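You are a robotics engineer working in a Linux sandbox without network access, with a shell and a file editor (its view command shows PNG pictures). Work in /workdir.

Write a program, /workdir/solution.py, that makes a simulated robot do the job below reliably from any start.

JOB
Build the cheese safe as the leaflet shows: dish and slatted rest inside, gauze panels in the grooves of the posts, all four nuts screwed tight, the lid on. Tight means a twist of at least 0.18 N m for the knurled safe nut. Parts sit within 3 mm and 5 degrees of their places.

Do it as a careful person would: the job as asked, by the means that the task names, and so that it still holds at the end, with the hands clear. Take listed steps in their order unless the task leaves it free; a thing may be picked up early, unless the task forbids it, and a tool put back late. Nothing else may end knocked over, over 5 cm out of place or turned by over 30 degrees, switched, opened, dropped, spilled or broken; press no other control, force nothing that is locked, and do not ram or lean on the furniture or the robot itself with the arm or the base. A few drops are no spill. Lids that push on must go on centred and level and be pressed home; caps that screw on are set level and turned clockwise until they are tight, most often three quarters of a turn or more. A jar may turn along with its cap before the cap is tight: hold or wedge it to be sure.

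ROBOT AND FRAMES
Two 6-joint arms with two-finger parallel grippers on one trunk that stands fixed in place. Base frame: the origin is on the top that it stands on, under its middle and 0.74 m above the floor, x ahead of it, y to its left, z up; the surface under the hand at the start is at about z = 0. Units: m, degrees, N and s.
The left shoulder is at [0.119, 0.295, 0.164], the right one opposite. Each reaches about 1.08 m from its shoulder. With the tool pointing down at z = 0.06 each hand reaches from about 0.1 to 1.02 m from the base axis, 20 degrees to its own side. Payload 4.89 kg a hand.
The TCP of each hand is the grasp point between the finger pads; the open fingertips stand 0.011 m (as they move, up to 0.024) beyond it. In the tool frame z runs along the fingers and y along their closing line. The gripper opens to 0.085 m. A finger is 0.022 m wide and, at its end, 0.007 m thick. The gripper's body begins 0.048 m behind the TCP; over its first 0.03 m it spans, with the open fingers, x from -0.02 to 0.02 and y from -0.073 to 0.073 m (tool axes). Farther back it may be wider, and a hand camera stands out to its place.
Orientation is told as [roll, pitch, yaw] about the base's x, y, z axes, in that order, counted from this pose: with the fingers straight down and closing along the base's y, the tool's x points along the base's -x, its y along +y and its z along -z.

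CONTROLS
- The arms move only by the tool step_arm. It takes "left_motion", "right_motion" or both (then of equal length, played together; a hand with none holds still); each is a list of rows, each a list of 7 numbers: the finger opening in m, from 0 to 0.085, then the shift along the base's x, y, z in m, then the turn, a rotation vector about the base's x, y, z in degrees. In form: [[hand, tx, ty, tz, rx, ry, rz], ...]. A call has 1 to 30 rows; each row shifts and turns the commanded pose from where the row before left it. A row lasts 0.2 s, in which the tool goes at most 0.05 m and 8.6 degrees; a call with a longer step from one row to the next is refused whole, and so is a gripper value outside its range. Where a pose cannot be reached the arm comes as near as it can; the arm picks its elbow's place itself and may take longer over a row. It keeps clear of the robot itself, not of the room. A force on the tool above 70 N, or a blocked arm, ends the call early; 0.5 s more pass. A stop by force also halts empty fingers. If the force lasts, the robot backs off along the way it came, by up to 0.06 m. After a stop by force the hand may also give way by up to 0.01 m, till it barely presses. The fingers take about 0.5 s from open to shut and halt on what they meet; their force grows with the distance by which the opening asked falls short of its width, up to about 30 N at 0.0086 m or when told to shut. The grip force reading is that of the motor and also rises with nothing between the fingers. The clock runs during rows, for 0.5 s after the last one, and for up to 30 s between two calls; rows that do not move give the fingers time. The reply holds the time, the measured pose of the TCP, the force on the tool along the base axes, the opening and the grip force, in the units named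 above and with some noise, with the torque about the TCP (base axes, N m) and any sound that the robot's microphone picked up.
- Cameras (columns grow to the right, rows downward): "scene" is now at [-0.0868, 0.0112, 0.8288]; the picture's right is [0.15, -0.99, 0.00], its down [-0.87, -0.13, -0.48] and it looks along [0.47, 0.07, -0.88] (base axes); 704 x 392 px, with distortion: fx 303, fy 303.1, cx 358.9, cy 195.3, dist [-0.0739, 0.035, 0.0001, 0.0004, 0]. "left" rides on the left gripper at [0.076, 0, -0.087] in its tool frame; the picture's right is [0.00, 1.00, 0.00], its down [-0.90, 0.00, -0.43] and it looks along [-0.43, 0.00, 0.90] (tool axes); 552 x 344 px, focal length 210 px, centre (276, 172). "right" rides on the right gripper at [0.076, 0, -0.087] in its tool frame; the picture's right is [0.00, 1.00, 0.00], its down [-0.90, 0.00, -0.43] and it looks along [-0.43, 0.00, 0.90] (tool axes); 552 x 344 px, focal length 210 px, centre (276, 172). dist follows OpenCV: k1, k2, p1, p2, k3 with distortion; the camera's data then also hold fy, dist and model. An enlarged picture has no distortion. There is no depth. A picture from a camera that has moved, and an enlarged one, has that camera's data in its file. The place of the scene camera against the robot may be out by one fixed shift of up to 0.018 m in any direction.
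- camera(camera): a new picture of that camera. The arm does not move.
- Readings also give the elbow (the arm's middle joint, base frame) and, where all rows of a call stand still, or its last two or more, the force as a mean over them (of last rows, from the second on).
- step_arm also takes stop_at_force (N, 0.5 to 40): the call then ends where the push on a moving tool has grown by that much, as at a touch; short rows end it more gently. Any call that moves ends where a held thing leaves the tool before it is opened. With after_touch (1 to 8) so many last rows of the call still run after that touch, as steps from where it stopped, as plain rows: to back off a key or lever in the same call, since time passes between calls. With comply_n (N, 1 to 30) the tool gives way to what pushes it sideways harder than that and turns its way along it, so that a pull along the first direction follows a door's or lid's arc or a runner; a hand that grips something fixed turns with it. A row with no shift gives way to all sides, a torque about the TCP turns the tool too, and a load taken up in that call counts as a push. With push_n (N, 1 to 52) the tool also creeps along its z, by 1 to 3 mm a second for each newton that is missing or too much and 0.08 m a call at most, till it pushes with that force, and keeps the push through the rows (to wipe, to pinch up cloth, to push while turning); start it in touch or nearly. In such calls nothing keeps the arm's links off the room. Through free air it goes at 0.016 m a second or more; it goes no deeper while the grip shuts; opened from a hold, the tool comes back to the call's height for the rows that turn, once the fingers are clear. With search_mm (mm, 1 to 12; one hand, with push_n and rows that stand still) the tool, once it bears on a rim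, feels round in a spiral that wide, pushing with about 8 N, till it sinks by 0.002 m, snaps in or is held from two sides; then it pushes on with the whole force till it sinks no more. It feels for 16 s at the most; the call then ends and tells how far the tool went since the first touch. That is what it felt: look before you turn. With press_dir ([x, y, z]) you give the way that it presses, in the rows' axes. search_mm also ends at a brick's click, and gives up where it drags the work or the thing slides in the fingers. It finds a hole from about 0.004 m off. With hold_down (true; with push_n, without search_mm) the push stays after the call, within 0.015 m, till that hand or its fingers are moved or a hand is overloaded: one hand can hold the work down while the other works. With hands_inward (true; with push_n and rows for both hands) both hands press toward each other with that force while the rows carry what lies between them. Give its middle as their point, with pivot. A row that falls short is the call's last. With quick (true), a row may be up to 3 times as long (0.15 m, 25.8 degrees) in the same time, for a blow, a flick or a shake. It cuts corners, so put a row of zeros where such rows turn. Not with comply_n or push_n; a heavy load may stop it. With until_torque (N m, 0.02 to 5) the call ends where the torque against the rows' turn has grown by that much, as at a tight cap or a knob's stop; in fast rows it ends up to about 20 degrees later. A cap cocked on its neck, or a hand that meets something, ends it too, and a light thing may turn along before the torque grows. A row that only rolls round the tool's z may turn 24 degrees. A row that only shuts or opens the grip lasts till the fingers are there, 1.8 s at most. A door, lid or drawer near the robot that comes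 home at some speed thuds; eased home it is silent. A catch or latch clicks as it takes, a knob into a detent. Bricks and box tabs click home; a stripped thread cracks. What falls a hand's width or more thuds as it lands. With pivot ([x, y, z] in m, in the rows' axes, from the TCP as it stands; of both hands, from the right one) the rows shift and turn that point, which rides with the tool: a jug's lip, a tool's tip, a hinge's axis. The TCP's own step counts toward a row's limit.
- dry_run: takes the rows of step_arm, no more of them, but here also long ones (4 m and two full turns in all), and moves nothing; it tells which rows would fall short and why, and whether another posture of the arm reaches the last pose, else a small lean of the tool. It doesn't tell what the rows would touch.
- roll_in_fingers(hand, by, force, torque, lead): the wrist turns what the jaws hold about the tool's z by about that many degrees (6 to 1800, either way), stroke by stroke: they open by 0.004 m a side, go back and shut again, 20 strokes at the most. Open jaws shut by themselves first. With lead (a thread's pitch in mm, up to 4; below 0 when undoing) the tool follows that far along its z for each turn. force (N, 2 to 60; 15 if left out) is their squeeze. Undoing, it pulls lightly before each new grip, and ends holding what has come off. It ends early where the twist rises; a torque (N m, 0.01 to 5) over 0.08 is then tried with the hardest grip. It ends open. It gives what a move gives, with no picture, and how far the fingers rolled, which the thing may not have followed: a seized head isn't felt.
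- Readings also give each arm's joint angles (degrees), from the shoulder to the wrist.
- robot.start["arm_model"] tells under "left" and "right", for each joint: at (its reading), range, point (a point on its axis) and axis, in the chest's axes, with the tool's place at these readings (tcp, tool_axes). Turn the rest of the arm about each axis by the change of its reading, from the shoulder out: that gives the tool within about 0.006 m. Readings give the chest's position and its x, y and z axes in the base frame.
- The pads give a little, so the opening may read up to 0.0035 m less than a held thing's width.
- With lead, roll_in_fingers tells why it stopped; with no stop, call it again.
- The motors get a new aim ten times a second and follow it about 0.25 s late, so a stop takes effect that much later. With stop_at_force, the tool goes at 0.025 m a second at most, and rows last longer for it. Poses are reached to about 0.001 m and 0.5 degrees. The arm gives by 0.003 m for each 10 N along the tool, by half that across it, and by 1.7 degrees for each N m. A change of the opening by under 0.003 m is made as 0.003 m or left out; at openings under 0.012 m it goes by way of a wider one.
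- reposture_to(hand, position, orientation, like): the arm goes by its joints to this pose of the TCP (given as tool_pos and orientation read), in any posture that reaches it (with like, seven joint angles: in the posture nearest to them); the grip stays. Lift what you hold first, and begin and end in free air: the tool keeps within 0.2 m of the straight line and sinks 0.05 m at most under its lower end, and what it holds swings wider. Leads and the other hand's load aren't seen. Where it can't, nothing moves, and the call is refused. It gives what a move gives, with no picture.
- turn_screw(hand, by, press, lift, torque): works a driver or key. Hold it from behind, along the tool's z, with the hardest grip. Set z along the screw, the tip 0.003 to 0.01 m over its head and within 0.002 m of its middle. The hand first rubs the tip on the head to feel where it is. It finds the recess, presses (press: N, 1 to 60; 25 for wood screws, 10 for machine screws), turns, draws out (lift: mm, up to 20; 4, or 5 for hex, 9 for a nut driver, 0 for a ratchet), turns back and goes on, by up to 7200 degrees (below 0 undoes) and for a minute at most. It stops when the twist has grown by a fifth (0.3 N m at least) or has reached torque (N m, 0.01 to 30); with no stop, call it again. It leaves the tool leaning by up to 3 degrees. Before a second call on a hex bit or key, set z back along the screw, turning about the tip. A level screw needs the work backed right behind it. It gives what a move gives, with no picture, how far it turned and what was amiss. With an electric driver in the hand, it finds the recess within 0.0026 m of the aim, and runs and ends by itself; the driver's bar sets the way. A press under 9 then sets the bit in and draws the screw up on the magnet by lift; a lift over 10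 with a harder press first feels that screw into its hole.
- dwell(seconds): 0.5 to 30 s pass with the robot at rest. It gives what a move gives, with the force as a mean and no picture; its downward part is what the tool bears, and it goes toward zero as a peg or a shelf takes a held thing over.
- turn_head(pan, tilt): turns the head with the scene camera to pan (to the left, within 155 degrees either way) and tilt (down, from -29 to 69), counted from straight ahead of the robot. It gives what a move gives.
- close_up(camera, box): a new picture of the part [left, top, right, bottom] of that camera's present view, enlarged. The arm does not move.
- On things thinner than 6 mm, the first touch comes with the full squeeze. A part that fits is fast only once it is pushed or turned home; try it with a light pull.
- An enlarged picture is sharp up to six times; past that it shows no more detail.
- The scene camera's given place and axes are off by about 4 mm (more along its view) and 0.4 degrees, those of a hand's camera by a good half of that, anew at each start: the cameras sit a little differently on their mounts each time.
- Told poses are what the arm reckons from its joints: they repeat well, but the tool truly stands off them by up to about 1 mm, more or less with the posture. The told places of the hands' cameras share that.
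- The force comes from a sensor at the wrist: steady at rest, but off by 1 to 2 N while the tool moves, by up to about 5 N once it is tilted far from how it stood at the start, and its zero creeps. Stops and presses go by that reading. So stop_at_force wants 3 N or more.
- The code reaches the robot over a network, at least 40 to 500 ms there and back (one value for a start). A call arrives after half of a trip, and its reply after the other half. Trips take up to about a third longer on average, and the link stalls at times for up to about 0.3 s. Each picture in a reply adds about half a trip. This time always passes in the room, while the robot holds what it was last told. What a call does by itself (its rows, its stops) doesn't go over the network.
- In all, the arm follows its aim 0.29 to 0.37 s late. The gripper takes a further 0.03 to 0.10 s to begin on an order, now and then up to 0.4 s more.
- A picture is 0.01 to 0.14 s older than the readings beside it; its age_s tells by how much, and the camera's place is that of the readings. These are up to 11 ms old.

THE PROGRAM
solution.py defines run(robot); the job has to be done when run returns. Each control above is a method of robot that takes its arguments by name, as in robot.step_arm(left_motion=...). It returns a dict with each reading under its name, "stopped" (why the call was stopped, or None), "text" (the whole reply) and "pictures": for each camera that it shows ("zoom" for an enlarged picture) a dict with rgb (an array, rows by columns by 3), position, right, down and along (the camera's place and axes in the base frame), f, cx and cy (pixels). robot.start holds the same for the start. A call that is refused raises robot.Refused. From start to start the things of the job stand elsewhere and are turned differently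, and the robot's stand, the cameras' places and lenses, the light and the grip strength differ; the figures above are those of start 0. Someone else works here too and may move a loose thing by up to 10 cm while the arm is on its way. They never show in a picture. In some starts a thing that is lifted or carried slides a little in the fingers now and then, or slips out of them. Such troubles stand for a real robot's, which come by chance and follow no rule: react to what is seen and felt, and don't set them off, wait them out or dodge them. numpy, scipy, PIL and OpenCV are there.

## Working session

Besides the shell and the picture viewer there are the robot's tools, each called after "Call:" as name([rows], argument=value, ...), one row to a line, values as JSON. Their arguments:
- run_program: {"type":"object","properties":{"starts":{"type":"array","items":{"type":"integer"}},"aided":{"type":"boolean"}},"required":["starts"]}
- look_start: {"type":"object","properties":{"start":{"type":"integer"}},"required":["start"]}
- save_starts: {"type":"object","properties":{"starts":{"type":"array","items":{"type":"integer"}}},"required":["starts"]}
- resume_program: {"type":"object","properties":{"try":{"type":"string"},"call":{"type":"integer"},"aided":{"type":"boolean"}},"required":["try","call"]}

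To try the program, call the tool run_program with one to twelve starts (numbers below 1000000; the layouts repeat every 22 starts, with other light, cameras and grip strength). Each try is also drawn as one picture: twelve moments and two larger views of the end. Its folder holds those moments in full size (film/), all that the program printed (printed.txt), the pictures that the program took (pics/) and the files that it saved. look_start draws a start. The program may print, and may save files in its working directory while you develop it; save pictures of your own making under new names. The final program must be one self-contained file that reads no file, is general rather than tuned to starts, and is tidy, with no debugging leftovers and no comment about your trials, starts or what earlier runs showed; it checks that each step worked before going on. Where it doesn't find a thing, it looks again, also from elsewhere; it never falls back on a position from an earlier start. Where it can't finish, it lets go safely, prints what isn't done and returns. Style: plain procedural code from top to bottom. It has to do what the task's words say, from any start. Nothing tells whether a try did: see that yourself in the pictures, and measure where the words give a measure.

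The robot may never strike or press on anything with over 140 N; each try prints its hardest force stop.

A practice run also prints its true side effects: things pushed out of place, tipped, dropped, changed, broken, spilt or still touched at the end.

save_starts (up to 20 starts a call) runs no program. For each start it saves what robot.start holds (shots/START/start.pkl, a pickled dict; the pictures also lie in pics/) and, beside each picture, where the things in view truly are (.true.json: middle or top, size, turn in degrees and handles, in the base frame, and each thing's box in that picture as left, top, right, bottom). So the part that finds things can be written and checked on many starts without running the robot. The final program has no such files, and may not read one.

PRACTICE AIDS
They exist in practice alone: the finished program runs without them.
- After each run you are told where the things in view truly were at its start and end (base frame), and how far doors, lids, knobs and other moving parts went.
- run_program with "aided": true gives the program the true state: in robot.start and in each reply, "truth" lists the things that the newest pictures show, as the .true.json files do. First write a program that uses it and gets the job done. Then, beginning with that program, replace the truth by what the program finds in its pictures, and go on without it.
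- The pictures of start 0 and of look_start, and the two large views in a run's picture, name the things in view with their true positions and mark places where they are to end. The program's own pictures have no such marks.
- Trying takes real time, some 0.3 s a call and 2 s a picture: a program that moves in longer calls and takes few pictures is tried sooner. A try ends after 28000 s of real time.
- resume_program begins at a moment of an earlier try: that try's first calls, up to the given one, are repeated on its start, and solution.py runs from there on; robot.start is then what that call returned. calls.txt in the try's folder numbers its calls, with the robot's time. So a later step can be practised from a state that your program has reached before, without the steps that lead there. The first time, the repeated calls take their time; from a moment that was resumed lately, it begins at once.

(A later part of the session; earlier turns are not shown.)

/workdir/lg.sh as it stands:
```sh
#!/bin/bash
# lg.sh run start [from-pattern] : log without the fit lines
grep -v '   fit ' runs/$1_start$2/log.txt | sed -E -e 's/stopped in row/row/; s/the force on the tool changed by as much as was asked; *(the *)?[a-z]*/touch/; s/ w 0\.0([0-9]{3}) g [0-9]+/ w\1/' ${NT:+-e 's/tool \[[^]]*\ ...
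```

```bash
cd /workdir && cat runs/026_start176/log.txt | cut -c1-200; for s in 176 177 178 179 180 181 182 183 184 185 186 187; do echo "== $s"; grep -E "TROUBLE|SLIP|HARD|SLID|touch error" runs/026_start$s/log.txt | cut -c1-190; grep CHECKPOINT runs/026_start$s/log.txt | tail -1; done
```

```text
   6.3    fit safe [184.8 104.9 1.2 | 0.0 -0.2 94.0] share 0.45 0.51 0.40 403 colour 1.00 zoom 1.0
   6.3    fit safe [178.1 104.3 0.1 | -0.0 -0.0 90.1] share 0.31 0.39 0.25 388 colour 1.00 zoom 1.0
   6.3    fit safe [197.0 106.2 0.2 | 0.0 -0.0 87.5] share 0.20 0.30 0.14 412 colour 0.96 zoom 1.0
   6.3    fit safe [185.3 103.5 4.5 | 0.2 -0.6 94.1] share 0.55 0.62 0.50 407 colour 0.99 zoom 2.3
   6.3    fit frame [383.4 -286.5 19.5 | -0.3 0.7 90.0] share 0.60 0.66 0.55 360 colour 0.99 zoom 1.0
   6.3    fit frame [383.4 -286.9 19.2 | -0.3 0.6 90.3] share 0.56 0.64 0.49 360 colour 0.99 zoom 1.0
   6.3    fit frame [391.6 -287.0 18.1 | 0.0 0.1 84.0] share 0.21 0.28 0.16 360 colour 0.94 zoom 1.0
   6.3    fit frame [383.1 -285.6 22.4 | -0.4 0.7 89.9] share 0.64 0.71 0.58 360 colour 1.00 zoom 4.0
   6.3    fit lid [239.1 -234.4 9.0 | -0.3 0.5 90.0] share 0.67 0.73 0.61 169 colour 1.00 zoom 1.0
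   6.3    fit lid [251.7 -234.2 8.6 | 0.2 0.5 90.2] share 0.51 0.62 0.43 146 colour 0.93 zoom 1.0
   6.3    fit lid [239.2 -229.1 8.7 | -0.1 0.2 89.9] share 0.31 0.58 0.17 169 colour 0.97 zoom 1.0
   6.3    fit lid [239.2 -233.3 11.4 | -0.7 1.9 89.8] share 0.56 0.69 0.46 168 colour 1.00 zoom 4.6
  11.5    fit rack [328.7 386.5 0.1 | 0.0 -0.0 0.2] share 0.47 0.56 0.39 1683 colour 0.88 zoom 1.0
  11.5    fit rack [330.9 363.5 -1.1 | -0.1 -0.2 1.4] share 0.26 0.29 0.22 1758 colour 0.75 zoom 1.0
  11.5    fit rack [329.4 411.6 -0.8 | 0.1 -0.2 0.2] share 0.22 0.27 0.17 1759 colour 0.71 zoom 1.0
  11.5    fit rack [328.3 386.5 -0.3 | 0.0 0.1 0.2] share 0.57 0.65 0.50 1684 colour 0.98 zoom 2.0
  11.5    fit rest [567.2 454.1 7.4 | -2.1 0.2 91.4] share 0.57 0.61 0.53 365 colour 1.00 zoom 1.0
  11.5    fit rest [569.1 442.5 5.6 | -3.1 0.5 91.2] share 0.26 0.43 0.16 361 colour 0.90 zoom 1.0
  11.5    fit rest [566.9 454.6 7.5 | -1.9 0.1 91.4] share 0.56 0.61 0.51 365 colour 1.00 zoom 1.0
  11.5    fit rest [565.5 454.5 7.6 | 0.0 -0.4 91.4] share 0.70 0.78 0.64 360 colour 1.00 zoom 5.0
  11.5    fit dish [580.8 274.0 2.8 | 9.6 7.1 0.9] share 0.48 0.56 0.41 133 colour 1.00 zoom 1.0
  11.5    fit dish [484.6 517.2 4.2 | 6.7 -1.6 -0.5] share 0.18 0.30 0.10 131 colour 1.00 zoom 1.0
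  11.5    fit dish [448.6 276.5 3.9 | -0.5 -2.9 0.0] share 0.14 0.28 0.07 102 colour 1.00 zoom 1.0
  11.5    fit dish [580.4 274.5 2.9 | 17.3 0.3 1.5] share 0.63 0.74 0.53 133 colour 1.00 zoom 5.0
  20.1    fit safe [187.0 103.7 6.7 | 0.1 -0.4 94.2] share 0.70 0.75 0.65 402 colour 1.00 zoom 1.2
  29.1    fit safe [191.3 100.6 7.5 | 0.1 -0.3 94.1] share 0.70 0.78 0.63 399 colour 1.00 zoom 1.5
  34.2    fit safe [186.4 98.1 7.6 | 0.2 -0.2 94.1] share 0.72 0.80 0.65 411 colour 0.99 zoom 1.2
  34.2    fit safe [188.2 100.8 7.8 | 0.2 -0.1 94.2] share 0.76 0.82 0.71 1200 colour 1.00 zoom 1.2
  45.2 STOP stopped in row 23 (right hand): the force on the tool changed by as much as was asked; the tool [191.3 59.4 44.6 | 0.2 0.2 3.8] F [-0.5, -0.1, 0.9] T [0.03, -0.07, 0.03] w 0.0000 g 22 
  47.6 Traceback (most recent call last):
  File "solution.py", line 1858, in run
    get_ready()
    ~~~~~~~~~^^
  File "solution.py", line 1675, in get_ready
    calibrate("right")
    ~~~~~~~~~^^^^^^^^^
  File "solution.py", line 1247, in calibrate
    raise Trouble("the %s hand felt the base at a wrong height" % hand)
<run_path>.Trouble: the right hand felt the base at a wrong height

  47.6 CHECKPOINT failed call 24 wall 110 cpu 4
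== 176
  47.6 CHECKPOINT failed call 24 wall 110 cpu 4
== 177
  43.8 mount right [-1.7 0.5 -0.7 | -0.1 0.1 0.1] 3 touch error 1.1 [185.4 67.1 0.5 | 0.1 0.0 113.5]
 113.9 mount left [0.4 -0.4 0.7 | 0.1 -0.1 -0.1] 3 touch error -0.9 [410.1 49.3 0.6 | 0.1 -0.0 90.2]
 328.0 held post 6 [0.5 -0.6 0.1 | -0.0 0.0 -0.0] 0.35 wide [-1.7 -0.6 1.5 | 0.1 2.5 -0.1] 0.49 SLID
 520.6 held long 1 [-0.2 0.2 -0.0 | -0.1 0.0 0.1] 0.59 wide [-0.6 0.2 -0.0 | -0.1 1.0 0.0] 0.75 SLID
 551.5 held long 1 [-0.1 -0.2 -0.0 | -0.1 0.0 -0.0] 0.55 wide [0.5 -0.2 -0.0 | -0.1 -2.5 -0.0] 0.67 SLID
 570.8 TROUBLE the long 1 did not go in
 809.5 held short 3 [0.1 0.1 -0.0 | -0.4 0.0 -0.4] 0.52 wide [-1.4 0.1 -0.0 | -0.4 0.0 -0.3] 0.62 SLID
1755.5 CHECKPOINT lid done call 707 wall 5447 cpu 62
== 178
  40.3 mount right [-0.3 -0.8 2.7 | -0.1 0.0 0.0] 3 touch error -2.7 [209.0 176.6 0.7 | 0.0 -0.1 152.9]
 106.7 mount left [0.1 -0.0 2.5 | -0.2 -0.1 -0.0] 3 touch error -1.9 [410.6 148.5 1.5 | -0.0 0.1 90.3]
 253.8 held post 5 [0.2 -0.2 0.0 | -0.1 0.1 0.1] 0.34 wide [-1.9 -0.1 1.0 | -0.3 3.3 0.2] 0.62 SLID
1426.3 CHECKPOINT lid done call 632 wall 4743 cpu 56
== 179
  48.3 mount right [-0.1 -0.1 4.6 | 0.1 -0.0 -0.0] 3 touch error -4.1 [201.2 60.8 0.6 | 0.0 -0.1 98.6]
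 123.1 mount left [-0.2 -0.3 7.4 | 0.1 -0.0 -0.0] 3 touch error -6.4 [408.6 51.7 0.5 | -0.0 -0.1 90.3]
 260.2 held post 4 [0.8 -0.0 0.2 | -0.1 0.4 -0.0] 0.56 wide [-0.5 -0.0 2.6 | -0.1 1.0 0.0] 0.70 SLID
 434.8 TROUBLE the post 6 is not where it was
 546.6 TROUBLE the post 7 is not where it was
 605.5 held post 7 [0.1 -0.3 0.1 | -0.0 -0.1 -0.0] 0.39 wide [-1.4 -0.3 1.5 | -0.0 2.0 0.0] 0.64 SLID
 681.8 held long 0 [0.3 -0.0 -0.0 | 0.1 0.1 -0.1] 0.56 wide [0.9 -0.1 -0.0 | 0.0 0.6 -0.1] 0.70 SLID
 708.8 held long 0 [0.2 -0.1 -0.0 | 0.1 -0.0 -0.1] 0.44 wide [1.0 -0.1 -0.0 | 0.1 0.4 -0.1] 0.61 SLID
 717.7 TROUBLE the long 0 did not go in
 890.9 held long 1 [-0.0 -0.3 -0.0 | 0.0 0.0 -0.1] 0.26 wide [-2.9 -0.0 0.0 | 0.0 6.1 -0.0] 0.50 SLID
 904.3 held long 1 [0.0 -0.2 -0.0 | 0.1 0.1 -0.1] 0.33 wide [0.1 -0.0 0.0 | 0.1 4.8 0.1] 0.43 SLID
 913.2 TROUBLE the long 1 did not go in
1012.3 held long 1 [-0.0 -0.3 -0.0 | 0.0 -0.0 -0.2] 0.27 wide [-3.2 -0.1 0.0 | -0.0 6.7 0.0] 0.66 SLID
1056.1 TROUBLE the long 1 did not go in
1227.7 TROUBLE the fingers did not get hold of the long 1
1330.5 held long 1 [0.1 -0.0 -0.0 | -0.0 -0.0 -0.1] 0.30 wide [0.1 0.1 0.1 | 0.0 8.3 0.1] 0.56 SLID
1352.8 TROUBLE the long 1 did not go in
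1355.6 CHECKPOINT failed call 711 wall 3807 cpu 107
== 180
  41.5 mount right [-2.0 0.0 0.4 | -0.1 0.4 0.2] 3 touch error -0.0 [196.4 144.9 1.3 | -0.1 0.1 81.4]
 108.4 mount left [3.0 -0.4 -3.7 | -0.1 0.1 0.0] 3 touch error 3.1 [409.4 95.6 1.1 | 0.0 0.1 90.2]
 316.9 held post 6 [-0.2 -0.3 -0.2 | -0.2 0.1 0.1] 0.27 wide [-0.2 -0.3 -1.3 | -0.1 1.5 0.1] 0.51 SLID
1154.3 held nut 2 [-0.9 0.6 -0.1 | -0.0 0.1 -0.0] 0.49 wide [-2.2 0.6 -0.3 | -0.0 4.4 -0.0] 0.63 SLID
1565.2 CHECKPOINT lid done call 649 wall 4944 cpu 55
== 181
  45.5 mount right [-0.3 -0.2 1.4 | -0.1 -0.1 -0.0] 3 touch error -1.0 [214.7 54.1 0.2 | -0.0 0.1 78.1]
 116.7 mount left [-0.8 0.5 -0.6 | 0.2 -0.0 -0.0] 3 touch error 0.4 [409.9 0.0 0.8 | 0.0 0.1 89.7]
 548.9 held long 0 [-0.2 0.0 -0.0 | 0.0 -0.1 0.1] 0.60 wide [-0.3 0.0 -0.0 | 0.1 0.8 0.1] 0.75 SLID
 559.0 held long 0 [0.0 -0.3 -0.0 | 0.0 0.0 -0.0] 0.55 wide [0.7 -0.3 -0.0 | 0.1 0.6 -0.1] 0.69 SLID
 571.3 held long 0 [-0.2 -0.1 0.0 | 0.1 -0.0 -0.0] 0.52 wide [-0.3 -0.1 0.0 | 0.1 -0.7 -0.0] 0.64 SLID
 581.9 TROUBLE the long 0 did not go in
 653.7 held long 0 [-0.3 -0.1 -0.0 | 0.1 -0.1 0.1] 0.57 wide [-0.4 -0.1 -0.0 | 0.1 0.9 0.1] 0.68 SLID
 687.2 TROUBLE the long 0 did not go in
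 756.3 held long 0 [-0.2 -0.1 -0.0 | 0.1 -0.0 0.1] 0.55 wide [-0.9 0.0 -0.0 | 0.1 1.0 0.1] 0.66 SLID
 789.7 TROUBLE the long 0 did not go in
1914.3 CHECKPOINT lid done call 822 wall 5721 cpu 84
== 182
  49.9 mount right [-0.8 -1.9 1.9 | 0.0 -0.1 -0.0] 3 touch error -2.4 [192.3 50.1 1.3 | 0.1 -0.1 92.8]
 123.8 mount left [0.3 1.1 0.1 | -0.1 0.1 0.0] 3 touch error 0.4 [408.2 50.3 0.5 | 0.1 -0.0 90.3]
 212.6 SLIP rest tool [595.2 423.9 188.2 | 0.1 -0.7 93.0] F [0.2, -0.1, 0.0] T [0.0, 0.01, 0.0] w 0.0000 g 25 stopped in row 3 (left hand): the held thing left the tool;  None
 212.6 TROUBLE the rest slipped out of the fingers
 421.4 held post 6 [0.2 0.5 0.0 | -0.0 0.1 0.0] 0.38 wide [-1.6 0.5 1.3 | 0.0 2.2 -0.0] 0.62 SLID
1902.2 CHECKPOINT lid done call 650 wall 5660 cpu 60
== 183
  47.6 mount right [1.3 -0.9 3.1 | -0.1 -0.0 -0.0] 3 touch error -2.9 [199.3 57.7 0.5 | -0.1 0.1 54.4]
 122.4 mount left [1.3 -1.6 -1.6 | -0.0 0.1 0.0] 3 touch error 0.7 [409.6 97.6 0.6 | -0.0 0.1 89.8]
 358.6 held post 6 [-0.1 -0.2 -0.1 | -0.1 0.1 0.0] 0.36 wide [-0.4 -0.2 -0.1 | -0.1 1.7 0.0] 0.57 SLID
 872.1 SLIP nut 1 tool [358.9 -261.4 122.5 | -0.1 15.3 14.3] F [-0.4, -0.5, 0.5] T [0.14, -0.1, -0.04] w 0.0000 g 26 stopped in row 5 (right hand): the held thing left the tool; None
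 872.1 TROUBLE the nut 1 slipped out of the fingers
1872.4 CHECKPOINT failed call 866 wall 5470 cpu 110
== 184
  40.9 mount right [-3.0 -1.2 0.3 | -0.1 0.1 0.1] 3 touch error -0.5 [212.1 43.6 0.7 | 0.1 0.1 88.1]
 105.5 mount left [-1.7 -1.2 1.4 | -0.0 -0.1 0.0] 3 touch error -1.6 [409.0 51.7 0.2 | 0.1 0.0 89.9]
 127.6 held dish [-0.1 0.2 -0.0 | -0.0 0.0 0.0] 0.27 wide [-4.5 0.0 -0.7 | -0.1 10.0 0.0] 0.61 SLID
 325.5 held post 6 [-0.1 0.3 -0.0 | -0.1 0.1 0.0] 0.58 wide [-2.2 0.3 1.9 | -0.0 2.2 0.0] 0.73 SLID
 417.9 held long 1 [0.1 0.3 0.0 | 0.3 0.0 0.3] 0.69 wide [0.3 0.3 0.0 | 0.4 0.5 0.4] 0.82 SLID
 441.9 held long 1 [-0.2 -0.0 0.0 | -0.0 -0.1 0.1] 0.68 wide [1.8 -0.0 0.0 | -0.0 -5.0 0.0] 0.84 SLID
 477.4 TROUBLE the long 1 did not go in
1735.0 CHECKPOINT lid done call 727 wall 5716 cpu 64
== 185
  45.6 mount right [-0.7 -0.4 -2.2 | -0.2 0.0 0.0] 3 touch error 2.1 [199.5 22.2 0.4 | 0.2 -0.0 116.1]
 117.7 mount left [-1.0 -1.9 -1.3 | 0.1 0.1 0.1] 3 touch error 0.1 [410.9 -0.4 0.9 | 0.1 0.1 89.8]
 751.3 TROUBLE the short 3 did not go in
1426.4 CHECKPOINT nut 2 done call 607 wall 4595 cpu 52
== 186
  46.8 mount right [-1.7 1.1 -4.8 | 0.4 -0.2 -0.1] 3 touch error 4.0 [210.6 130.8 1.4 | 0.1 -0.2 80.9]
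 121.7 mount left [-2.3 -2.3 6.5 | 0.2 0.0 0.1] 3 touch error -6.7 [409.2 150.2 1.2 | 0.0 0.0 90.5]
 334.1 held post 5 [1.0 -0.1 0.1 | 0.1 0.2 -0.1] 0.36 wide [0.5 -0.1 0.9 | 0.1 1.4 -0.0] 0.58 SLID
 428.6 held post 5 [-0.4 -0.3 0.0 | 0.4 0.1 -0.2] 0.44 wide [-2.3 -0.2 1.9 | 0.5 -0.4 -0.2] 0.54 SLID
 548.2 held post 6 [-0.4 -0.5 0.1 | 0.1 -0.4 0.0] 0.59 wide [-2.4 -0.3 3.0 | 0.1 -0.2 0.0] 0.73 SLID
 586.1 held post 7 [0.3 -0.3 0.1 | -0.1 0.3 0.0] 0.53 wide [-2.5 -0.3 3.5 | -0.0 1.6 -0.0] 0.65 SLID
 798.8 TROUBLE the long 0 did not go in
 883.6 TROUBLE no hand can take the long 0
 883.6 CHECKPOINT failed call 409 wall 2764 cpu 41
== 187
  41.3 mount right [-0.5 -2.2 5.8 | 0.2 0.1 0.1] 3 touch error -6.3 [194.3 -8.8 0.8 | -0.1 0.1 4.1]
 112.1 mount left [1.9 1.7 0.2 | 0.2 0.1 0.0] 3 touch error 0.2 [409.2 47.1 0.3 | 0.1 0.0 90.1]
 319.1 held post 6 [0.2 -0.2 0.0 | 0.0 0.0 -0.0] 0.43 wide [-1.2 -0.2 1.2 | -0.0 2.1 0.0] 0.67 SLID
1537.8 CHECKPOINT lid done call 642 wall 4926 cpu 53
```

View /workdir/runs/026_start186/film.png

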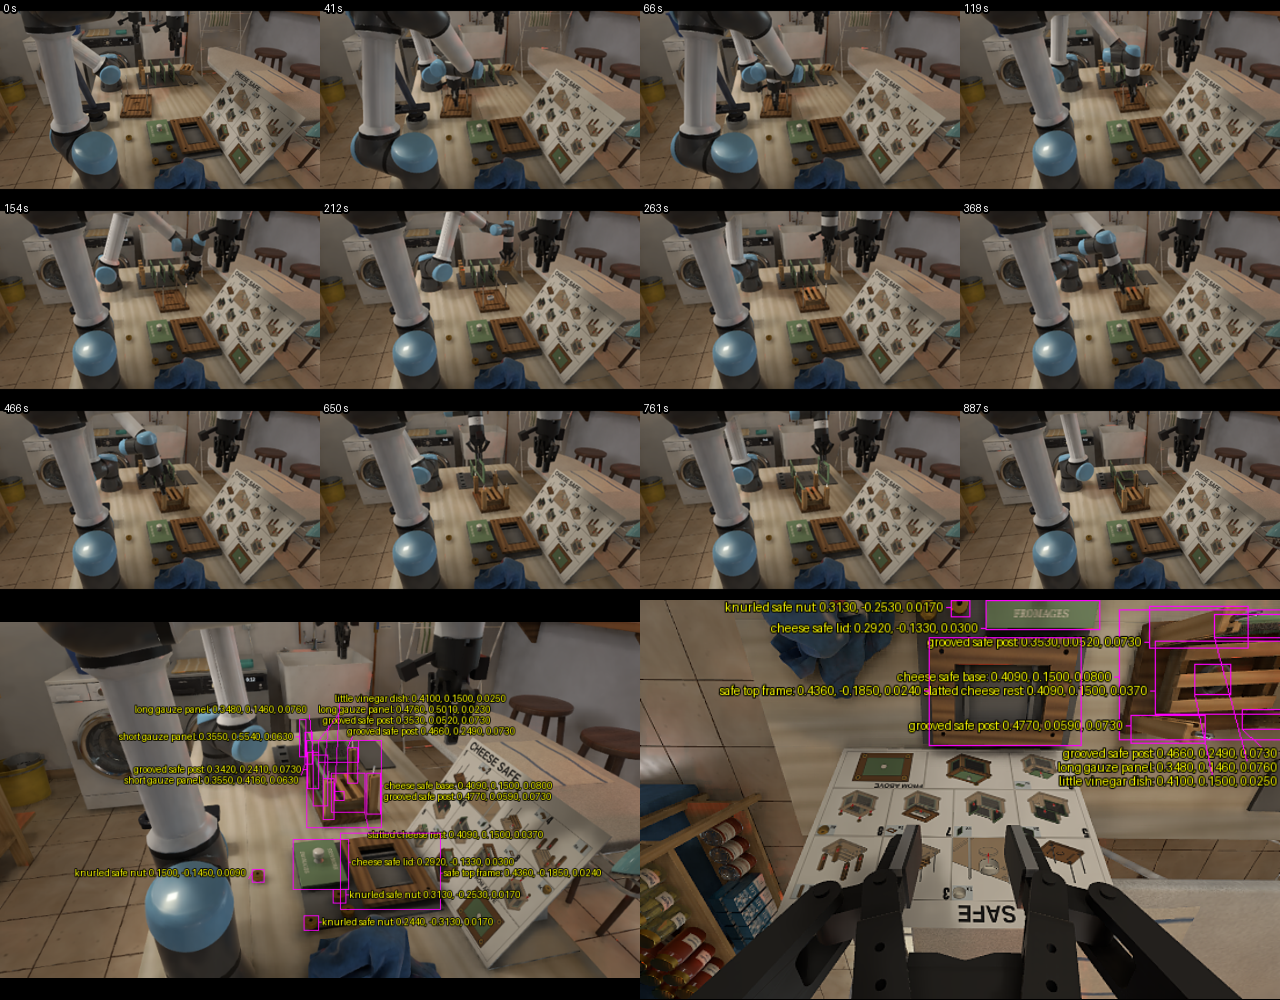

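```bash
cd /workdir && NT=1 W=170 ./lg.sh 026 186 "plan long" | head -120
```

```text
 620.4 plan long 1 cost 0.93 [-4.5 0.0 117.8 | 0.0 -15.0 0.0]
 636.8 at grasp long 1 True [0.5 -1.3 -0.0 | 0.0 0.1 0.1] F [0.1, -0.5, 1.4] T [-0.04, 0.01, 0.02] w224
 638.4 closed F [0.1, -0.4, 1.6] T [-0.07, 0.01, 0.03] w061
 641.4 held long 1 [0.1 -0.2 -0.0 | 0.6 0.0 -0.1] 0.71 wide [0.6 -0.2 -0.0 | 0.6 -0.2 -0.2] 0.66 
 651.2 held long 1 [0.0 -0.7 0.0 | 0.7 -0.1 -0.2] 0.74 wide [0.2 -0.7 0.0 | 0.7 -0.3 -0.2] 0.75 
 654.2 held long 1 [0.2 -0.6 0.0 | 0.7 -0.0 -0.3] 0.68 wide [0.5 -0.6 0.0 | 0.7 -0.2 -0.3] 0.47 
 654.2 lined up [0.4 0.1 125.1 | 0.1 -0.0 0.1] safe [406.6 150.0 0.1 | 0.1 0.2 94.0]
 654.2 CHECKPOINT long 1 lined up call 296 wall 2027 cpu 28
 659.5 STOP row 7 (left hand): touch F [-0.9, 0.9, 1.3] T [-0.07, -0.1, 0.03] w061 
 659.5 levelled [0.1 0.3 116.8 | 0.1 0.1 0.1] F [-0.9, 0.9, 1.3] T [-0.07, -0.1, 0.03] w061
 661.8 held long 1 [-0.2 0.3 -0.0 | 0.1 0.0 0.1] 0.74 wide [-0.7 0.4 -0.0 | 0.1 0.9 0.1] 0.76 
 670.2 corner True [-1.1 -0.1 110.3 | -0.2 -3.3 -0.1] F [-0.8, 0.6, -0.5] T [-0.11, -0.1, 0.04] w061
 676.0 swung True [-1.7 -0.8 105.2 | 0.0 -0.1 -0.0] F [-0.6, 1.0, -0.5] T [-0.17, -0.08, 0.02] w061
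 679.1 in grooves True [0.3 -0.7 90.9 | 0.0 -0.1 -0.0] F [-0.7, 1.2, -0.1] T [-0.15, -0.1, 0.02] w061
 686.3 STOP row 6 (left hand): touch F [-0.5, 0.7, 0.7] T [-0.08, -0.08, 0.03] w061 
 686.3 seated [0.2 0.4 0.8 | 0.0 -0.1 -0.0] F [-0.5, 0.7, 0.7] T [-0.08, -0.08, 0.03] w061
 690.2 placed long 1 [0.0 0.7 0.9 | 0.2 0.0 -0.0] 0.79
 690.2 CHECKPOINT long 1 done call 311 wall 2232 cpu 28
 690.2 plan long 0 cost 0.94 [-4.5 0.0 117.8 | 0.0 -15.0 0.0]
 709.0 at grasp long 0 True [-0.5 0.6 0.7 | 0.1 0.1 -0.2] F [0.3, -0.1, 1.1] T [-0.09, 0.04, 0.03] w221
 710.4 closed F [0.1, -0.1, 1.7] T [-0.17, 0.02, 0.02] w061
 713.5 held long 0 [-0.1 -0.3 0.0 | 0.6 -0.0 -0.3] 0.57 wide [-0.1 -0.4 -0.0 | 0.6 -0.1 -0.3] 0.55 
 723.6 held long 0 [-0.1 -0.4 0.0 | 0.8 -0.1 -0.3] 0.67 wide [-0.0 -0.4 0.0 | 0.8 -0.5 -0.3] 0.69 
 726.7 held long 0 [-0.1 -0.5 0.0 | 0.8 0.0 -0.3] 0.70 wide [-0.2 -0.4 0.0 | 0.1 0.7 -0.3] 0.74 
 726.7 lined up [-0.4 -0.8 124.7 | 0.0 0.5 -0.0] safe [406.7 149.4 0.2 | 0.0 0.2 94.0]
 726.7 CHECKPOINT long 0 lined up call 329 wall 2333 cpu 29
 731.9 STOP row 7 (left hand): touch F [-0.6, 0.4, 0.6] T [-0.14, -0.15, 0.01] w061 
 731.9 levelled [1.2 0.2 116.0 | 0.1 -0.3 -0.1] F [-0.6, 0.4, 0.6] T [-0.14, -0.15, 0.01] w061
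 734.1 held long 0 [-0.1 0.2 -0.0 | 0.1 0.1 -0.1] 0.79 wide [-0.6 0.2 -0.0 | 0.1 0.5 -0.1] 0.79 
 742.5 corner True [1.6 -0.1 110.9 | -0.1 -4.1 -0.0] F [-1.4, -2.5, 1.3] T [-0.47, -0.16, 0.06] w061
 748.3 swung True [-4.7 -0.9 107.1 | 0.1 0.4 -0.1] F [-1.0, 3.9, 5.6] T [-0.42, -0.09, 0.01] w061
 749.9 STOP row 3 (left hand): touch F [-0.3, 1.1, -0.6] T [-0.17, -0.18, -0.02] w061 
 749.9 in grooves False [-5.5 -0.2 106.2 | 0.2 0.8 -0.2] F [-0.3, 1.1, -0.6] T [-0.17, -0.18, -0.02] w061
 754.3 held long 0 [-0.2 0.1 0.0 | 0.2 -0.1 -0.1] 0.71 wide [-0.3 0.1 0.0 | 0.2 -0.6 -0.1] 0.67 
 757.4 held long 0 [0.1 0.1 -0.0 | 0.1 0.1 -0.1] 0.71 wide [-0.3 0.1 0.0 | 0.1 0.5 -0.2] 0.71 
 757.4 lined up [-0.9 -0.5 124.2 | -0.2 0.4 0.4] safe [409.2 149.4 0.1 | -0.0 0.2 93.5]
 757.4 CHECKPOINT long 0 lined up call 345 wall 2449 cpu 30
 763.8 STOP row 12 (left hand): touch [478.6 157.8 249.2 | 1.3 -16.2 -87.0] F [-0.9, 1.4, -0.2] T [-0.22, -0.12, 0.03] w061 
 763.8 levelled [1.8 0.7 106.8 | 0.4 -0.6 -0.0] F [-0.9, 1.4, -0.2] T [-0.22, -0.12, 0.03] w061
 766.0 held long 0 [0.2 -0.2 -0.0 | 0.3 0.1 -0.3] 0.70 wide [0.2 -0.2 0.0 | 0.3 0.4 -0.3] 0.68 
 774.2 corner True [-0.6 -0.6 110.1 | -0.0 -3.4 -0.0] F [-0.3, 0.6, -0.5] T [-0.17, -0.23, 0.14] w061
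 780.1 swung True [-1.1 0.2 108.3 | 0.1 -0.6 -0.0] F [-0.6, 5.8, 6.8] T [-0.4, -0.21, 0.11] w061
 782.0 STOP row 5 (left hand): touch F [0.6, 1.1, -0.9] T [-0.12, -0.21, 0.16] w061 
 782.0 in grooves False [-1.9 0.3 102.9 | -0.1 0.1 0.1] F [0.6, 1.1, -0.9] T [-0.12, -0.21, 0.16] w061
 786.5 held long 0 [-0.1 0.1 0.0 | 0.1 -0.0 0.0] 0.50 wide [1.5 0.1 0.0 | 0.0 -1.1 -0.1] 0.52 
 789.5 held long 0 [0.2 -0.1 0.0 | 0.2 0.0 -0.1] 0.58 wide [1.5 -0.1 0.0 | 0.2 -0.3 -0.1] 0.67 
 789.5 lined up [-1.0 1.4 124.7 | 0.6 0.2 0.0] safe [409.5 149.0 0.4 | -0.1 0.1 93.4]
 789.5 CHECKPOINT long 0 lined up call 361 wall 2590 cpu 31
 798.8 TROUBLE the long 0 did not go in
 798.8 CHECKPOINT trouble long 0 call 364 wall 2613 cpu 31
 811.1 STOP row 7 (left hand): touch F [0.0, -0.3, 1.8] T [-0.1, 0.0, 0.02] w061 
 832.1 inspected long 0 2 [420.5 500.5 23.8 | 88.8 0.9 90.7] 0.76 hunt 0.65
 841.6 inspected long 0 2 [530.4 502.0 23.7 | 89.9 -0.3 -89.1] 0.63 hunt 0.64
 862.8 inspected long 0 2 [421.1 500.3 22.4 | 88.6 0.0 90.7] 0.75 hunt 0.63
 871.5 inspected long 0 2 [421.0 500.4 22.2 | 88.7 0.2 90.7] 0.63 hunt 0.61
 883.6 TROUBLE no hand can take the long 0
 883.6 CHECKPOINT trouble long 0 call 409 wall 2764 cpu 41
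 883.6 Traceback (most recent call last):
<run_path>.Trouble: no hand can take the long 0
 883.6 CHECKPOINT failed call 409 wall 2764 cpu 41
```

```bash
cd /workdir && for s in 177 181 184; do echo "=== $s"; NT=1 W=150 ./lg.sh 026 $s "plan long" | awk '/plan (short|frame)/{exit}{print}' | grep -v -E "CHECKPOINT|STOP|closed|at grasp|inspected" | sed -E 's/ w0[0-9]+//; s/held long . //; s/ safe \[/ S[/' | head -62; done
```

```text
=== 177
 417.4 plan long 0 cost 0.94 [-4.5 0.0 117.8 | 0.0 -15.0 0.0]
 435.0 [0.3 -0.2 -0.0 | -0.1 0.0 -0.1] 0.52 wide [0.5 -0.2 -0.0 | -0.1 0.0 -0.1] 0.50 
 444.3 [0.3 -0.1 -0.0 | -0.1 0.1 0.0] 0.62 wide [0.4 -0.1 -0.0 | -0.1 0.2 0.0] 0.64 
 446.7 [0.2 0.0 -0.0 | -0.1 0.1 0.0] 0.63 wide [0.3 0.0 -0.0 | -0.1 0.1 0.0] 0.63 
 446.7 lined up [-0.1 0.1 124.9 | -0.1 0.1 -0.1] S[409.3 49.7 -0.2 | -0.0 0.2 90.7]
 451.9 levelled [0.4 0.7 110.9 | 0.2 -0.1 0.4] F [-0.6, 0.0, 1.0] T [0.04, -0.13, 0.03]
 454.0 [0.1 0.1 -0.1 | -0.1 0.1 0.0] 0.61 wide [0.2 0.1 -0.1 | -0.0 0.1 0.0] 0.66 
 461.5 corner True [-0.6 0.6 109.8 | 0.2 -3.3 -0.1] F [-0.7, 0.7, -0.3] T [-0.1, -0.13, 0.02]
 467.2 swung True [-2.0 -1.2 104.6 | -0.4 0.1 0.2] F [-0.8, 1.0, -0.2] T [-0.13, -0.15, 0.02]
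 469.9 in grooves True [-0.3 1.6 91.8 | 0.2 0.1 0.1] F [-1.2, 0.5, 0.0] T [-0.06, -0.07, -0.01]
 476.7 seated [-0.3 -0.5 1.1 | 0.1 0.1 -0.1] F [-0.6, 0.3, 0.4] T [-0.02, -0.11, 0.03]
 480.2 placed long 0 [-0.3 -0.2 1.6 | 0.1 -0.0 0.0] 0.43
 480.2 plan long 1 cost 0.96 [-4.5 0.0 117.8 | 0.0 -15.0 0.0]
 501.6 [-0.5 0.0 -0.0 | 0.0 -0.1 -0.1] 0.54 wide [-1.0 0.0 -0.0 | 0.0 -0.0 -0.1] 0.57 
 510.8 [-0.3 0.1 0.0 | -0.0 -0.1 -0.0] 0.56 wide [-1.1 0.1 0.0 | 0.0 0.2 -0.1] 0.66 
 513.2 [-0.2 0.0 -0.0 | -0.0 -0.1 -0.1] 0.58 wide [-0.9 0.0 -0.0 | 0.1 1.1 -0.2] 0.68 
 513.2 lined up [0.0 0.4 124.7 | 0.1 0.1 -0.2] S[409.2 49.5 -0.1 | -0.1 0.0 90.7]
 518.5 levelled [0.4 0.1 111.0 | -0.3 0.1 0.3] F [-0.8, 1.1, -0.2] T [-0.12, -0.14, 0.0]
 520.6 [-0.2 0.2 -0.0 | -0.1 0.0 0.1] 0.59 wide [-0.6 0.2 -0.0 | -0.1 1.0 0.0] 0.75 SLID
 528.1 corner True [0.8 0.6 111.4 | 0.2 -3.9 0.1] F [-1.5, -1.2, 0.6] T [-0.21, -0.18, 0.07]
 533.8 swung True [-1.8 -0.2 106.1 | -0.0 -0.2 -0.0] F [-0.7, 2.8, 5.0] T [-0.39, -0.13, 0.02]
 535.3 in grooves False [-3.0 -0.4 104.9 | -0.1 0.4 -0.1] F [-0.4, 1.5, -0.1] T [-0.1, -0.06, 0.0]
 539.3 [0.0 -0.1 -0.0 | -0.0 -0.0 -0.0] 0.55 wide [0.5 -0.1 0.0 | -0.1 -3.0 0.0] 0.63 
 541.7 [-0.1 0.1 0.0 | -0.1 0.0 0.0] 0.68 wide [-0.5 0.1 -0.0 | -0.0 0.2 -0.0] 0.68 
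 541.7 lined up [-1.6 0.4 124.9 | 0.3 0.3 0.1] S[410.9 48.6 -0.2 | -0.1 -0.0 90.1]
 551.5 [-0.1 -0.2 -0.0 | -0.1 0.0 -0.0] 0.55 wide [0.5 -0.2 -0.0 | -0.1 -2.5 -0.0] 0.67 SLID
 553.9 [-0.2 -0.1 -0.0 | -0.1 -0.1 -0.0] 0.65 wide [-0.4 -0.1 0.0 | -0.1 2.3 -0.1] 0.44 
 553.9 lined up [-0.4 1.2 125.9 | 0.4 0.1 -0.1] S[410.7 48.5 -0.2 | -0.1 -0.0 90.0]
 559.0 levelled [0.2 1.7 110.8 | 0.2 -0.1 -0.0] F [-0.8, 1.0, 1.2] T [-0.01, -0.16, 0.01]
 561.1 [-0.0 0.2 -0.0 | -0.2 -0.0 0.2] 0.60 wide [0.0 0.2 -0.0 | -0.1 0.6 0.1] 0.66 
 568.7 corner False [1.6 -0.7 113.2 | 0.1 -3.5 -0.0] F [-1.0, -1.8, 2.3] T [-0.16, -0.19, 0.04]
 568.7 swung False [1.6 -0.7 113.2 | 0.1 -3.5 -0.0] F [-1.0, -1.8, 2.3] T [-0.16, -0.19, 0.04]
 568.7 in grooves False [1.6 -0.7 113.2 | 0.1 -3.5 -0.0] F [-1.0, -1.8, 2.3] T [-0.16, -0.19, 0.04]
 570.8 TROUBLE the long 1 did not go in
 610.4 plan long 1 cost 0.98 [-4.5 0.0 117.8 | 0.0 -15.0 0.0]
 626.1 [0.1 -0.1 -0.0 | -0.0 0.1 -0.1] 0.57 wide [-0.9 -0.2 -0.0 | -0.0 0.7 -0.1] 0.61 
 635.5 [-0.2 0.1 -0.0 | -0.0 0.0 0.1] 0.64 wide [-0.5 0.1 -0.0 | 0.0 0.1 0.1] 0.64 
 638.0 [-0.0 -0.1 -0.0 | -0.0 0.0 -0.1] 0.65 wide [-0.1 -0.1 -0.0 | 0.0 0.6 -0.1] 0.64 
 638.0 lined up [-0.7 0.7 124.6 | -0.2 0.1 0.0] S[411.7 49.4 -0.1 | -0.1 -0.1 90.5]
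 643.1 levelled [1.0 0.8 110.9 | 0.2 -0.2 0.0] F [-0.6, 1.1, 1.5] T [0.0, -0.13, 0.02]
 645.2 [0.1 0.2 -0.0 | -0.0 0.0 0.1] 0.64 wide [0.1 0.2 -0.0 | -0.0 0.1 0.1] 0.64 
 652.5 corner True [-0.4 -0.2 110.1 | -0.0 -3.4 0.4] F [-0.6, 0.4, -0.1] T [-0.03, -0.13, 0.02]
 658.2 swung True [-2.4 0.2 105.1 | 0.3 0.2 -0.0] F [-1.1, 0.4, -0.2] T [-0.08, -0.15, 0.03]
 661.1 in grooves True [-0.7 0.8 90.5 | -0.1 -0.1 -0.1] F [-0.8, 0.4, -0.3] T [-0.04, -0.1, 0.03]
 668.2 seated [-0.2 0.1 1.1 | -0.1 0.0 -0.1] F [0.1, 1.0, 0.9] T [-0.07, -0.04, -0.01]
 671.8 placed long 1 [-0.4 0.3 1.2 | 0.0 -0.0 0.1] 0.40
=== 181
 453.1 plan long 1 cost 0.94 [-4.5 0.0 117.8 | 0.0 -15.0 0.0]
 470.6 [0.3 -0.1 -0.1 | 0.0 0.0 0.0] 0.66 wide [0.6 -0.1 -0.0 | 0.0 -0.1 0.0] 0.66 
 480.1 [-0.2 -0.3 -0.0 | -0.0 -0.1 -0.1] 0.69 wide [-0.3 -0.3 -0.0 | 0.0 -0.1 -0.1] 0.70 
 482.6 [-0.2 -0.1 -0.0 | 0.0 -0.1 -0.0] 0.75 wide [-0.2 -0.1 0.0 | 0.0 2.0 -0.0] 0.69 
 482.6 lined up [-0.4 0.2 124.8 | 0.2 0.2 0.0] S[410.6 -3.1 -0.2 | -0.1 0.2 90.3]
 487.8 levelled [0.8 0.6 111.2 | -0.2 -0.1 0.0] F [0.9, 0.6, 1.0] T [-0.02, 0.11, -0.03]
 489.9 [-0.1 -0.0 -0.0 | 0.0 0.0 0.0] 0.69 wide [-0.2 -0.0 -0.0 | 0.1 0.5 -0.0] 0.73 
 497.6 corner True [-0.7 -0.7 110.4 | -0.1 -3.4 0.0] F [0.7, -0.1, 0.0] T [0.04, 0.09, -0.04]
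 503.4 swung True [-2.4 0.7 105.4 | 0.3 -0.1 -0.1] F [0.1, 0.3, -0.6] T [-0.14, 0.13, 0.01]
 506.3 in grooves True [0.6 0.2 90.7 | 0.1 0.0 -0.0] F [1.2, 0.7, 0.4] T [0.16, 0.12, -0.02]
 513.5 seated [0.1 0.5 1.1 | 0.1 0.0 -0.0] F [0.9, 0.2, 0.8] T [0.01, 0.12, -0.04]
 517.1 placed long 1 [-0.0 -1.1 1.1 | -0.6 0.0 -0.1] 0.67
 517.1 plan long 0 cost 0.96 [-4.5 0.0 117.8 | 0.0 -15.0 0.0]
 537.1 [0.2 -0.2 -0.0 | -0.1 0.0 -0.0] 0.55 wide [0.3 -0.2 -0.0 | -0.1 -0.1 -0.0] 0.54 
 546.4 [-0.2 -0.2 -0.0 | -0.0 -0.1 0.0] 0.58 wide [-0.2 -0.2 -0.0 | 0.0 -0.1 0.0] 0.58 
 548.9 [-0.2 0.0 -0.0 | 0.0 -0.1 0.1] 0.60 wide [-0.3 0.0 -0.0 | 0.1 0.8 0.1] 0.75 SLID
 548.9 lined up [-1.6 -0.0 125.1 | 0.2 0.8 -0.2] S[410.6 -2.4 -0.1 | -0.1 0.1 90.3]
 559.0 [0.0 -0.3 -0.0 | 0.0 0.0 -0.0] 0.55 wide [0.7 -0.3 -0.0 | 0.1 0.6 -0.1] 0.69 SLID
 561.4 [-0.1 0.1 0.0 | 0.0 -0.0 0.1] 0.65 wide [-0.3 0.1 0.0 | 0.0 0.1 0.1] 0.67 
 561.4 lined up [-1.9 0.1 128.1 | 0.4 -0.4 0.6] S[411.3 -3.2 -0.2 | -0.1 0.1 89.6]
 571.3 [-0.2 -0.1 0.0 | 0.1 -0.0 -0.0] 0.52 wide [-0.3 -0.1 0.0 | 0.1 -0.7 -0.0] 0.64 SLID
 573.8 [0.1 0.5 0.0 | 0.2 -0.1 0.2] 0.68 wide [0.4 0.5 0.0 | 0.2 -0.3 0.2] 0.68 
 573.8 lined up [-2.4 0.4 128.2 | 0.1 -0.1 0.6] S[414.4 -6.3 -0.4 | -0.1 0.1 87.6]
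 581.9 TROUBLE the long 0 did not go in
 623.7 plan long 0 cost 0.97 [-4.5 0.0 117.8 | 0.0 -15.0 0.0]
 641.8 [0.0 -0.1 -0.0 | 0.0 -0.0 0.1] 0.61 wide [0.1 -0.1 -0.0 | 0.0 -0.0 0.1] 0.59 
 651.2 [-0.1 0.1 -0.0 | 0.0 -0.0 0.2] 0.63 wide [-0.1 0.1 -0.0 | 0.0 -0.2 0.2] 0.64 
 653.7 [-0.3 -0.1 -0.0 | 0.1 -0.1 0.1] 0.57 wide [-0.4 -0.1 -0.0 | 0.1 0.9 0.1] 0.68 SLID
 653.7 lined up [-1.7 0.2 124.9 | -0.0 1.1 0.1] S[416.5 -8.2 -0.2 | -0.1 0.1 86.6]
 663.8 [0.2 0.1 -0.0 | 0.1 0.0 0.1] 0.54 wide [-0.0 0.1 0.0 | 0.1 1.5 0.1] 0.62 
 666.3 [0.1 0.0 -0.0 | 0.1 0.1 0.1] 0.64 wide [-0.2 -0.0 -0.0 | 0.1 0.4 0.1] 0.65 
 666.3 lined up [-1.4 -0.5 125.1 | -0.1 0.2 0.6] S[416.8 -8.6 -0.1 | -0.2 0.1 86.3]
 676.4 [0.0 -0.1 -0.0 | 0.0 0.0 0.1] 0.55 wide [0.8 -0.1 -0.0 | 0.1 -0.7 -0.0] 0.44 
 678.9 [0.3 0.0 -0.0 | 0.2 0.1 0.0] 0.60 wide [0.8 0.0 -0.0 | 0.1 0.2 0.0] 0.67 
 678.9 lined up [-1.3 0.7 125.8 | 0.4 0.0 0.2] S[416.9 -9.1 -0.3 | -0.1 0.1 86.0]
 687.2 TROUBLE the long 0 did not go in
 727.8 plan long 0 cost 0.98 [4.5 -0.0 117.8 | 0.0 -15.0 180.0]
 744.2 [0.0 -0.0 -0.0 | 0.0 0.1 0.1] 0.57 wide [-0.1 -0.0 -0.0 | -0.0 0.3 0.1] 0.61 
 753.7 [-0.3 -0.1 -0.0 | 0.0 -0.0 0.0] 0.57 wide [-0.9 -0.1 -0.0 | 0.0 0.2 0.0] 0.61 
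 756.3 [-0.2 -0.1 -0.0 | 0.1 -0.0 0.1] 0.55 wide [-0.9 0.0 -0.0 | 0.1 1.0 0.1] 0.66 SLID
 756.3 lined up [1.9 -0.4 125.3 | 0.1 -1.2 -0.2] S[417.2 -9.1 -0.3 | -0.2 0.1 86.1]
 766.5 [-0.1 -0.1 -0.0 | 0.1 0.0 -0.1] 0.60 wide [0.3 -0.1 -0.0 | 0.1 0.1 -0.1] 0.34 
 769.0 [0.2 -0.0 -0.0 | 0.2 0.1 -0.0] 0.65 wide [0.0 -0.0 0.0 | 0.1 0.3 -0.0] 0.63 
 769.0 lined up [1.3 0.5 125.0 | 0.1 -0.4 -0.4] S[417.2 -9.2 -0.2 | -0.1 0.1 86.0]
 778.9 [-0.0 -0.1 -0.0 | 0.2 -0.1 -0.0] 0.65 wide [0.9 -0.1 -0.0 | 0.1 -0.7 -0.0] 0.43 
 781.4 [0.0 -0.1 -0.0 | 0.1 0.0 -0.1] 0.71 wide [-0.0 -0.1 -0.0 | 0.1 0.1 -0.1] 0.71 
 781.4 lined up [1.4 0.1 125.1 | 0.2 -0.4 0.1] S[417.5 -9.6 -0.2 | -0.1 0.2 85.8]
 789.7 TROUBLE the long 0 did not go in
 831.7 plan long 0 cost 0.97 [-4.5 0.0 117.8 | 0.0 -15.0 0.0]
 848.1 [0.0 -0.0 -0.0 | -0.0 0.0 -0.0] 0.56 wide [0.1 -0.0 -0.0 | -0.0 0.0 -0.0] 0.54 
 857.6 [-0.1 -0.1 -0.0 | 0.1 -0.1 -0.0] 0.59 wide [-0.1 -0.1 -0.0 | 0.0 -0.1 -0.0] 0.58 
 860.1 [-0.2 -0.1 -0.0 | 0.1 -0.1 0.0] 0.58 wide [-0.2 -0.1 -0.0 | 0.1 -0.1 0.0] 0.56 
 860.1 lined up [0.9 -0.1 124.7 | -0.2 -0.2 -0.1] S[417.8 -9.5 -0.3 | -0.2 0.1 85.9]
 865.4 levelled [-0.1 1.0 110.3 | 0.2 0.0 0.4] F [1.4, -0.4, 1.4] T [0.03, 0.15, -0.04]
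 867.6 [0.1 0.1 -0.0 | 0.1 -0.0 0.1] 0.62 wide [0.2 0.1 -0.0 | 0.1 0.4 0.1] 0.64 
 875.0 corner True [-0.9 -0.6 110.5 | -0.1 -3.2 0.2] F [1.2, -0.5, 0.6] T [0.12, 0.12, -0.07]
 880.7 swung True [-1.4 0.7 105.2 | -0.0 -0.3 -0.1] F [1.4, 0.3, -0.7] T [-0.04, 0.18, -0.06]
 883.7 in grooves True [0.2 0.7 90.5 | 0.3 0.1 -0.0] F [1.3, -0.9, 1.0] T [0.19, 0.16, -0.05]
 890.8 seated [0.9 -0.5 1.0 | -0.0 -0.2 -0.1] F [1.7, 0.0, 1.3] T [0.11, 0.15, -0.05]
 894.5 placed long 0 [-0.2 -1.1 1.3 | -0.1 -0.0 -0.2] 0.45
=== 184
 391.7 plan long 1 cost 0.94 [-4.5 0.0 117.8 | 0.0 -15.0 0.0]
 407.4 [0.2 0.1 -0.0 | 0.3 -0.0 0.2] 0.41 wide [0.4 0.1 0.0 | 0.3 -0.2 0.2] 0.41 
 416.1 [0.2 0.4 -0.0 | 0.0 -0.0 0.1] 0.58 wide [0.6 0.3 0.0 | 0.1 1.4 0.1] 0.56 
 417.9 [0.1 0.3 0.0 | 0.3 0.0 0.3] 0.69 wide [0.3 0.3 0.0 | 0.4 0.5 0.4] 0.82 SLID
 417.9 lined up [-1.8 -1.0 124.9 | -0.1 0.7 -0.4] S[406.6 49.8 -1.7 | 0.1 0.2 91.0]
 422.0 levelled [0.8 0.1 111.7 | -0.0 0.1 0.1] F [-0.1, -0.4, -0.2] T [0.06, -0.01, 0.0]
 423.9 [0.1 -0.0 -0.0 | 0.1 0.1 -0.0] 0.73 wide [0.2 -0.0 0.0 | 0.1 -1.9 -0.0] 0.82 
 430.6 corner True [0.9 -0.3 111.2 | 0.1 -4.2 0.0] F [0.5, -2.5, 0.5] T [-0.39, 0.07, -0.04]
 436.1 swung True [-3.9 0.5 107.4 | 0.1 0.3 0.2] F [-0.6, 5.2, 6.9] T [-0.15, 0.01, -0.04]
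 438.1 in grooves False [-2.7 0.8 98.2 | -0.1 0.4 -0.0] F [0.5, 0.3, 0.0] T [-0.07, -0.08, 0.07]
 441.9 [-0.2 -0.0 0.0 | -0.0 -0.1 0.1] 0.68 wide [1.8 -0.0 0.0 | -0.0 -5.0 0.0] 0.84 SLID
 443.9 [0.2 0.0 -0.0 | 0.0 0.0 0.0] 0.89 wide [0.6 0.0 0.0 | 0.0 -0.1 0.0] 0.88 
 443.9 lined up [-0.8 1.4 125.4 | 0.3 -0.2 -0.2] S[401.0 44.1 -1.6 | 0.1 0.2 94.2]
 448.6 levelled [1.3 1.0 106.1 | 0.3 -0.4 -0.0] F [-0.2, -0.5, -1.0] T [0.03, -0.04, 0.0]
 450.5 [0.1 -0.5 -0.0 | 0.3 -0.0 -0.3] 0.79 wide [0.6 -0.5 0.0 | 0.3 0.2 -0.3] 0.87 
 457.0 corner True [-1.1 -1.0 110.8 | -0.2 -3.2 -0.3] F [0.3, -0.1, -0.6] T [0.03, 0.02, 0.0]
 462.5 swung True [-1.8 0.4 107.6 | 0.2 -0.4 0.4] F [-0.4, 3.1, 6.1] T [-0.14, -0.11, 0.03]
 464.4 in grooves False [-1.1 1.2 101.1 | 0.1 -0.0 0.3] F [1.5, -0.3, -0.7] T [-0.04, -0.11, 0.12]
 468.2 [0.3 -0.1 0.0 | -0.0 0.0 0.0] 0.80 wide [1.0 -0.1 0.0 | 0.0 -0.3 0.0] 0.80 
 470.0 [0.2 -0.2 0.0 | 0.0 0.0 -0.0] 0.80 wide [1.2 -0.2 0.0 | 0.0 -0.4 -0.0] 0.82 
 470.0 lined up [1.1 -0.3 125.5 | -0.0 -0.3 0.4] S[399.5 43.1 -1.4 | 0.1 0.2 93.4]
 477.4 TROUBLE the long 1 did not go in
 512.7 plan long 1 cost 0.92 [-4.5 0.0 117.8 | 0.0 -15.0 0.0]
 527.9 [-0.0 -0.1 -0.0 | 0.6 -0.0 -0.2] 0.55 wide [-0.0 -0.1 -0.0 | 0.6 -0.1 -0.2] 0.56 
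 536.7 [-0.2 0.2 -0.0 | 0.0 -0.1 -0.1] 0.69 wide [-0.1 0.0 -0.0 | 0.6 1.1 -0.0] 0.79 
 538.5 [0.0 -0.2 -0.0 | 0.7 0.0 -0.1] 0.71 wide [0.0 -0.2 -0.0 | 0.6 0.7 -0.1] 0.74 
 538.5 lined up [-0.5 -0.8 125.2 | -0.2 0.2 0.1] S[399.5 43.4 -1.4 | 0.1 0.1 93.3]
 543.1 levelled [0.3 -0.2 111.3 | -0.2 0.1 0.1] F [-0.5, 0.1, 0.1] T [-0.02, -0.09, 0.02]
 545.0 [-0.2 0.3 -0.0 | 0.1 0.0 0.0] 0.73 wide [-0.4 0.2 -0.0 | 0.1 0.9 0.1] 0.83 
 551.6 corner True [-0.2 -0.1 110.4 | 0.1 -3.6 -0.0] F [0.0, 0.4, -0.9] T [-0.1, 0.05, 0.01]
 557.1 swung True [-1.2 -1.2 104.4 | -0.3 -0.2 -0.1] F [-0.1, 0.2, -0.1] T [-0.03, -0.02, 0.01]
 559.6 in grooves True [0.3 -0.1 91.7 | -0.0 0.2 -0.1] F [0.1, 0.3, -0.4] T [-0.04, 0.08, 0.0]
 566.2 seated [0.9 0.5 1.3 | 0.2 -0.1 0.3] F [-0.3, 0.0, 0.7] T [0.13, 0.14, -0.09]
 569.4 placed long 1 [-0.0 0.4 0.4 | 0.1 0.0 0.2] 0.90
 569.4 plan long 0 cost 0.95 [-4.5 0.0 117.8 | 0.0 -15.0 0.0]
 588.4 [0.2 -0.1 -0.0 | 0.4 -0.0 -0.3] 0.50 wide [0.4 -0.1 -0.0 | 0.4 -0.1 -0.3] 0.51 
 597.2 [0.3 -0.1 -0.0 | 0.6 0.0 -0.3] 0.73 wide [0.6 -0.1 -0.0 | 0.6 0.8 -0.3] 0.76 
 599.0 [0.2 -0.1 -0.0 | 0.6 0.0 -0.3] 0.72 wide [0.5 -0.1 0.0 | 0.6 0.7 -0.3] 0.76 
 599.0 lined up [0.0 0.1 124.9 | 0.3 0.1 -0.2] S[399.2 43.1 -1.2 | 0.2 0.2 93.5]
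 603.2 levelled [0.5 0.0 113.4 | 0.1 0.0 -0.0] F [0.2, -0.3, 0.0] T [0.08, 0.02, 0.0]
 605.1 [0.1 0.3 -0.0 | 0.1 0.0 -0.1] 0.78 wide [0.2 0.4 -0.0 | 0.1 0.1 -0.1] 0.77 
 611.8 corner True [-0.5 -0.1 110.7 | -0.1 -3.5 -0.0] F [0.0, 0.0, -0.8] T [-0.03, 0.02, 0.02]
 617.3 swung True [-1.4 -0.8 104.6 | -0.1 -0.4 -0.0] F [-0.4, -0.1, -1.2] T [-0.02, -0.05, 0.01]
 619.8 in grooves True [0.1 -0.1 90.9 | 0.2 -0.1 -0.1] F [0.1, 0.1, 0.0] T [0.0, 0.09, -0.03]
 626.8 seated [-0.1 0.6 0.8 | 0.1 0.0 -0.1] F [-0.6, -0.6, 0.4] T [0.1, 0.07, -0.01]
 630.0 placed long 0 [-0.0 0.5 0.5 | 0.1 0.0 -0.1] 0.86
```

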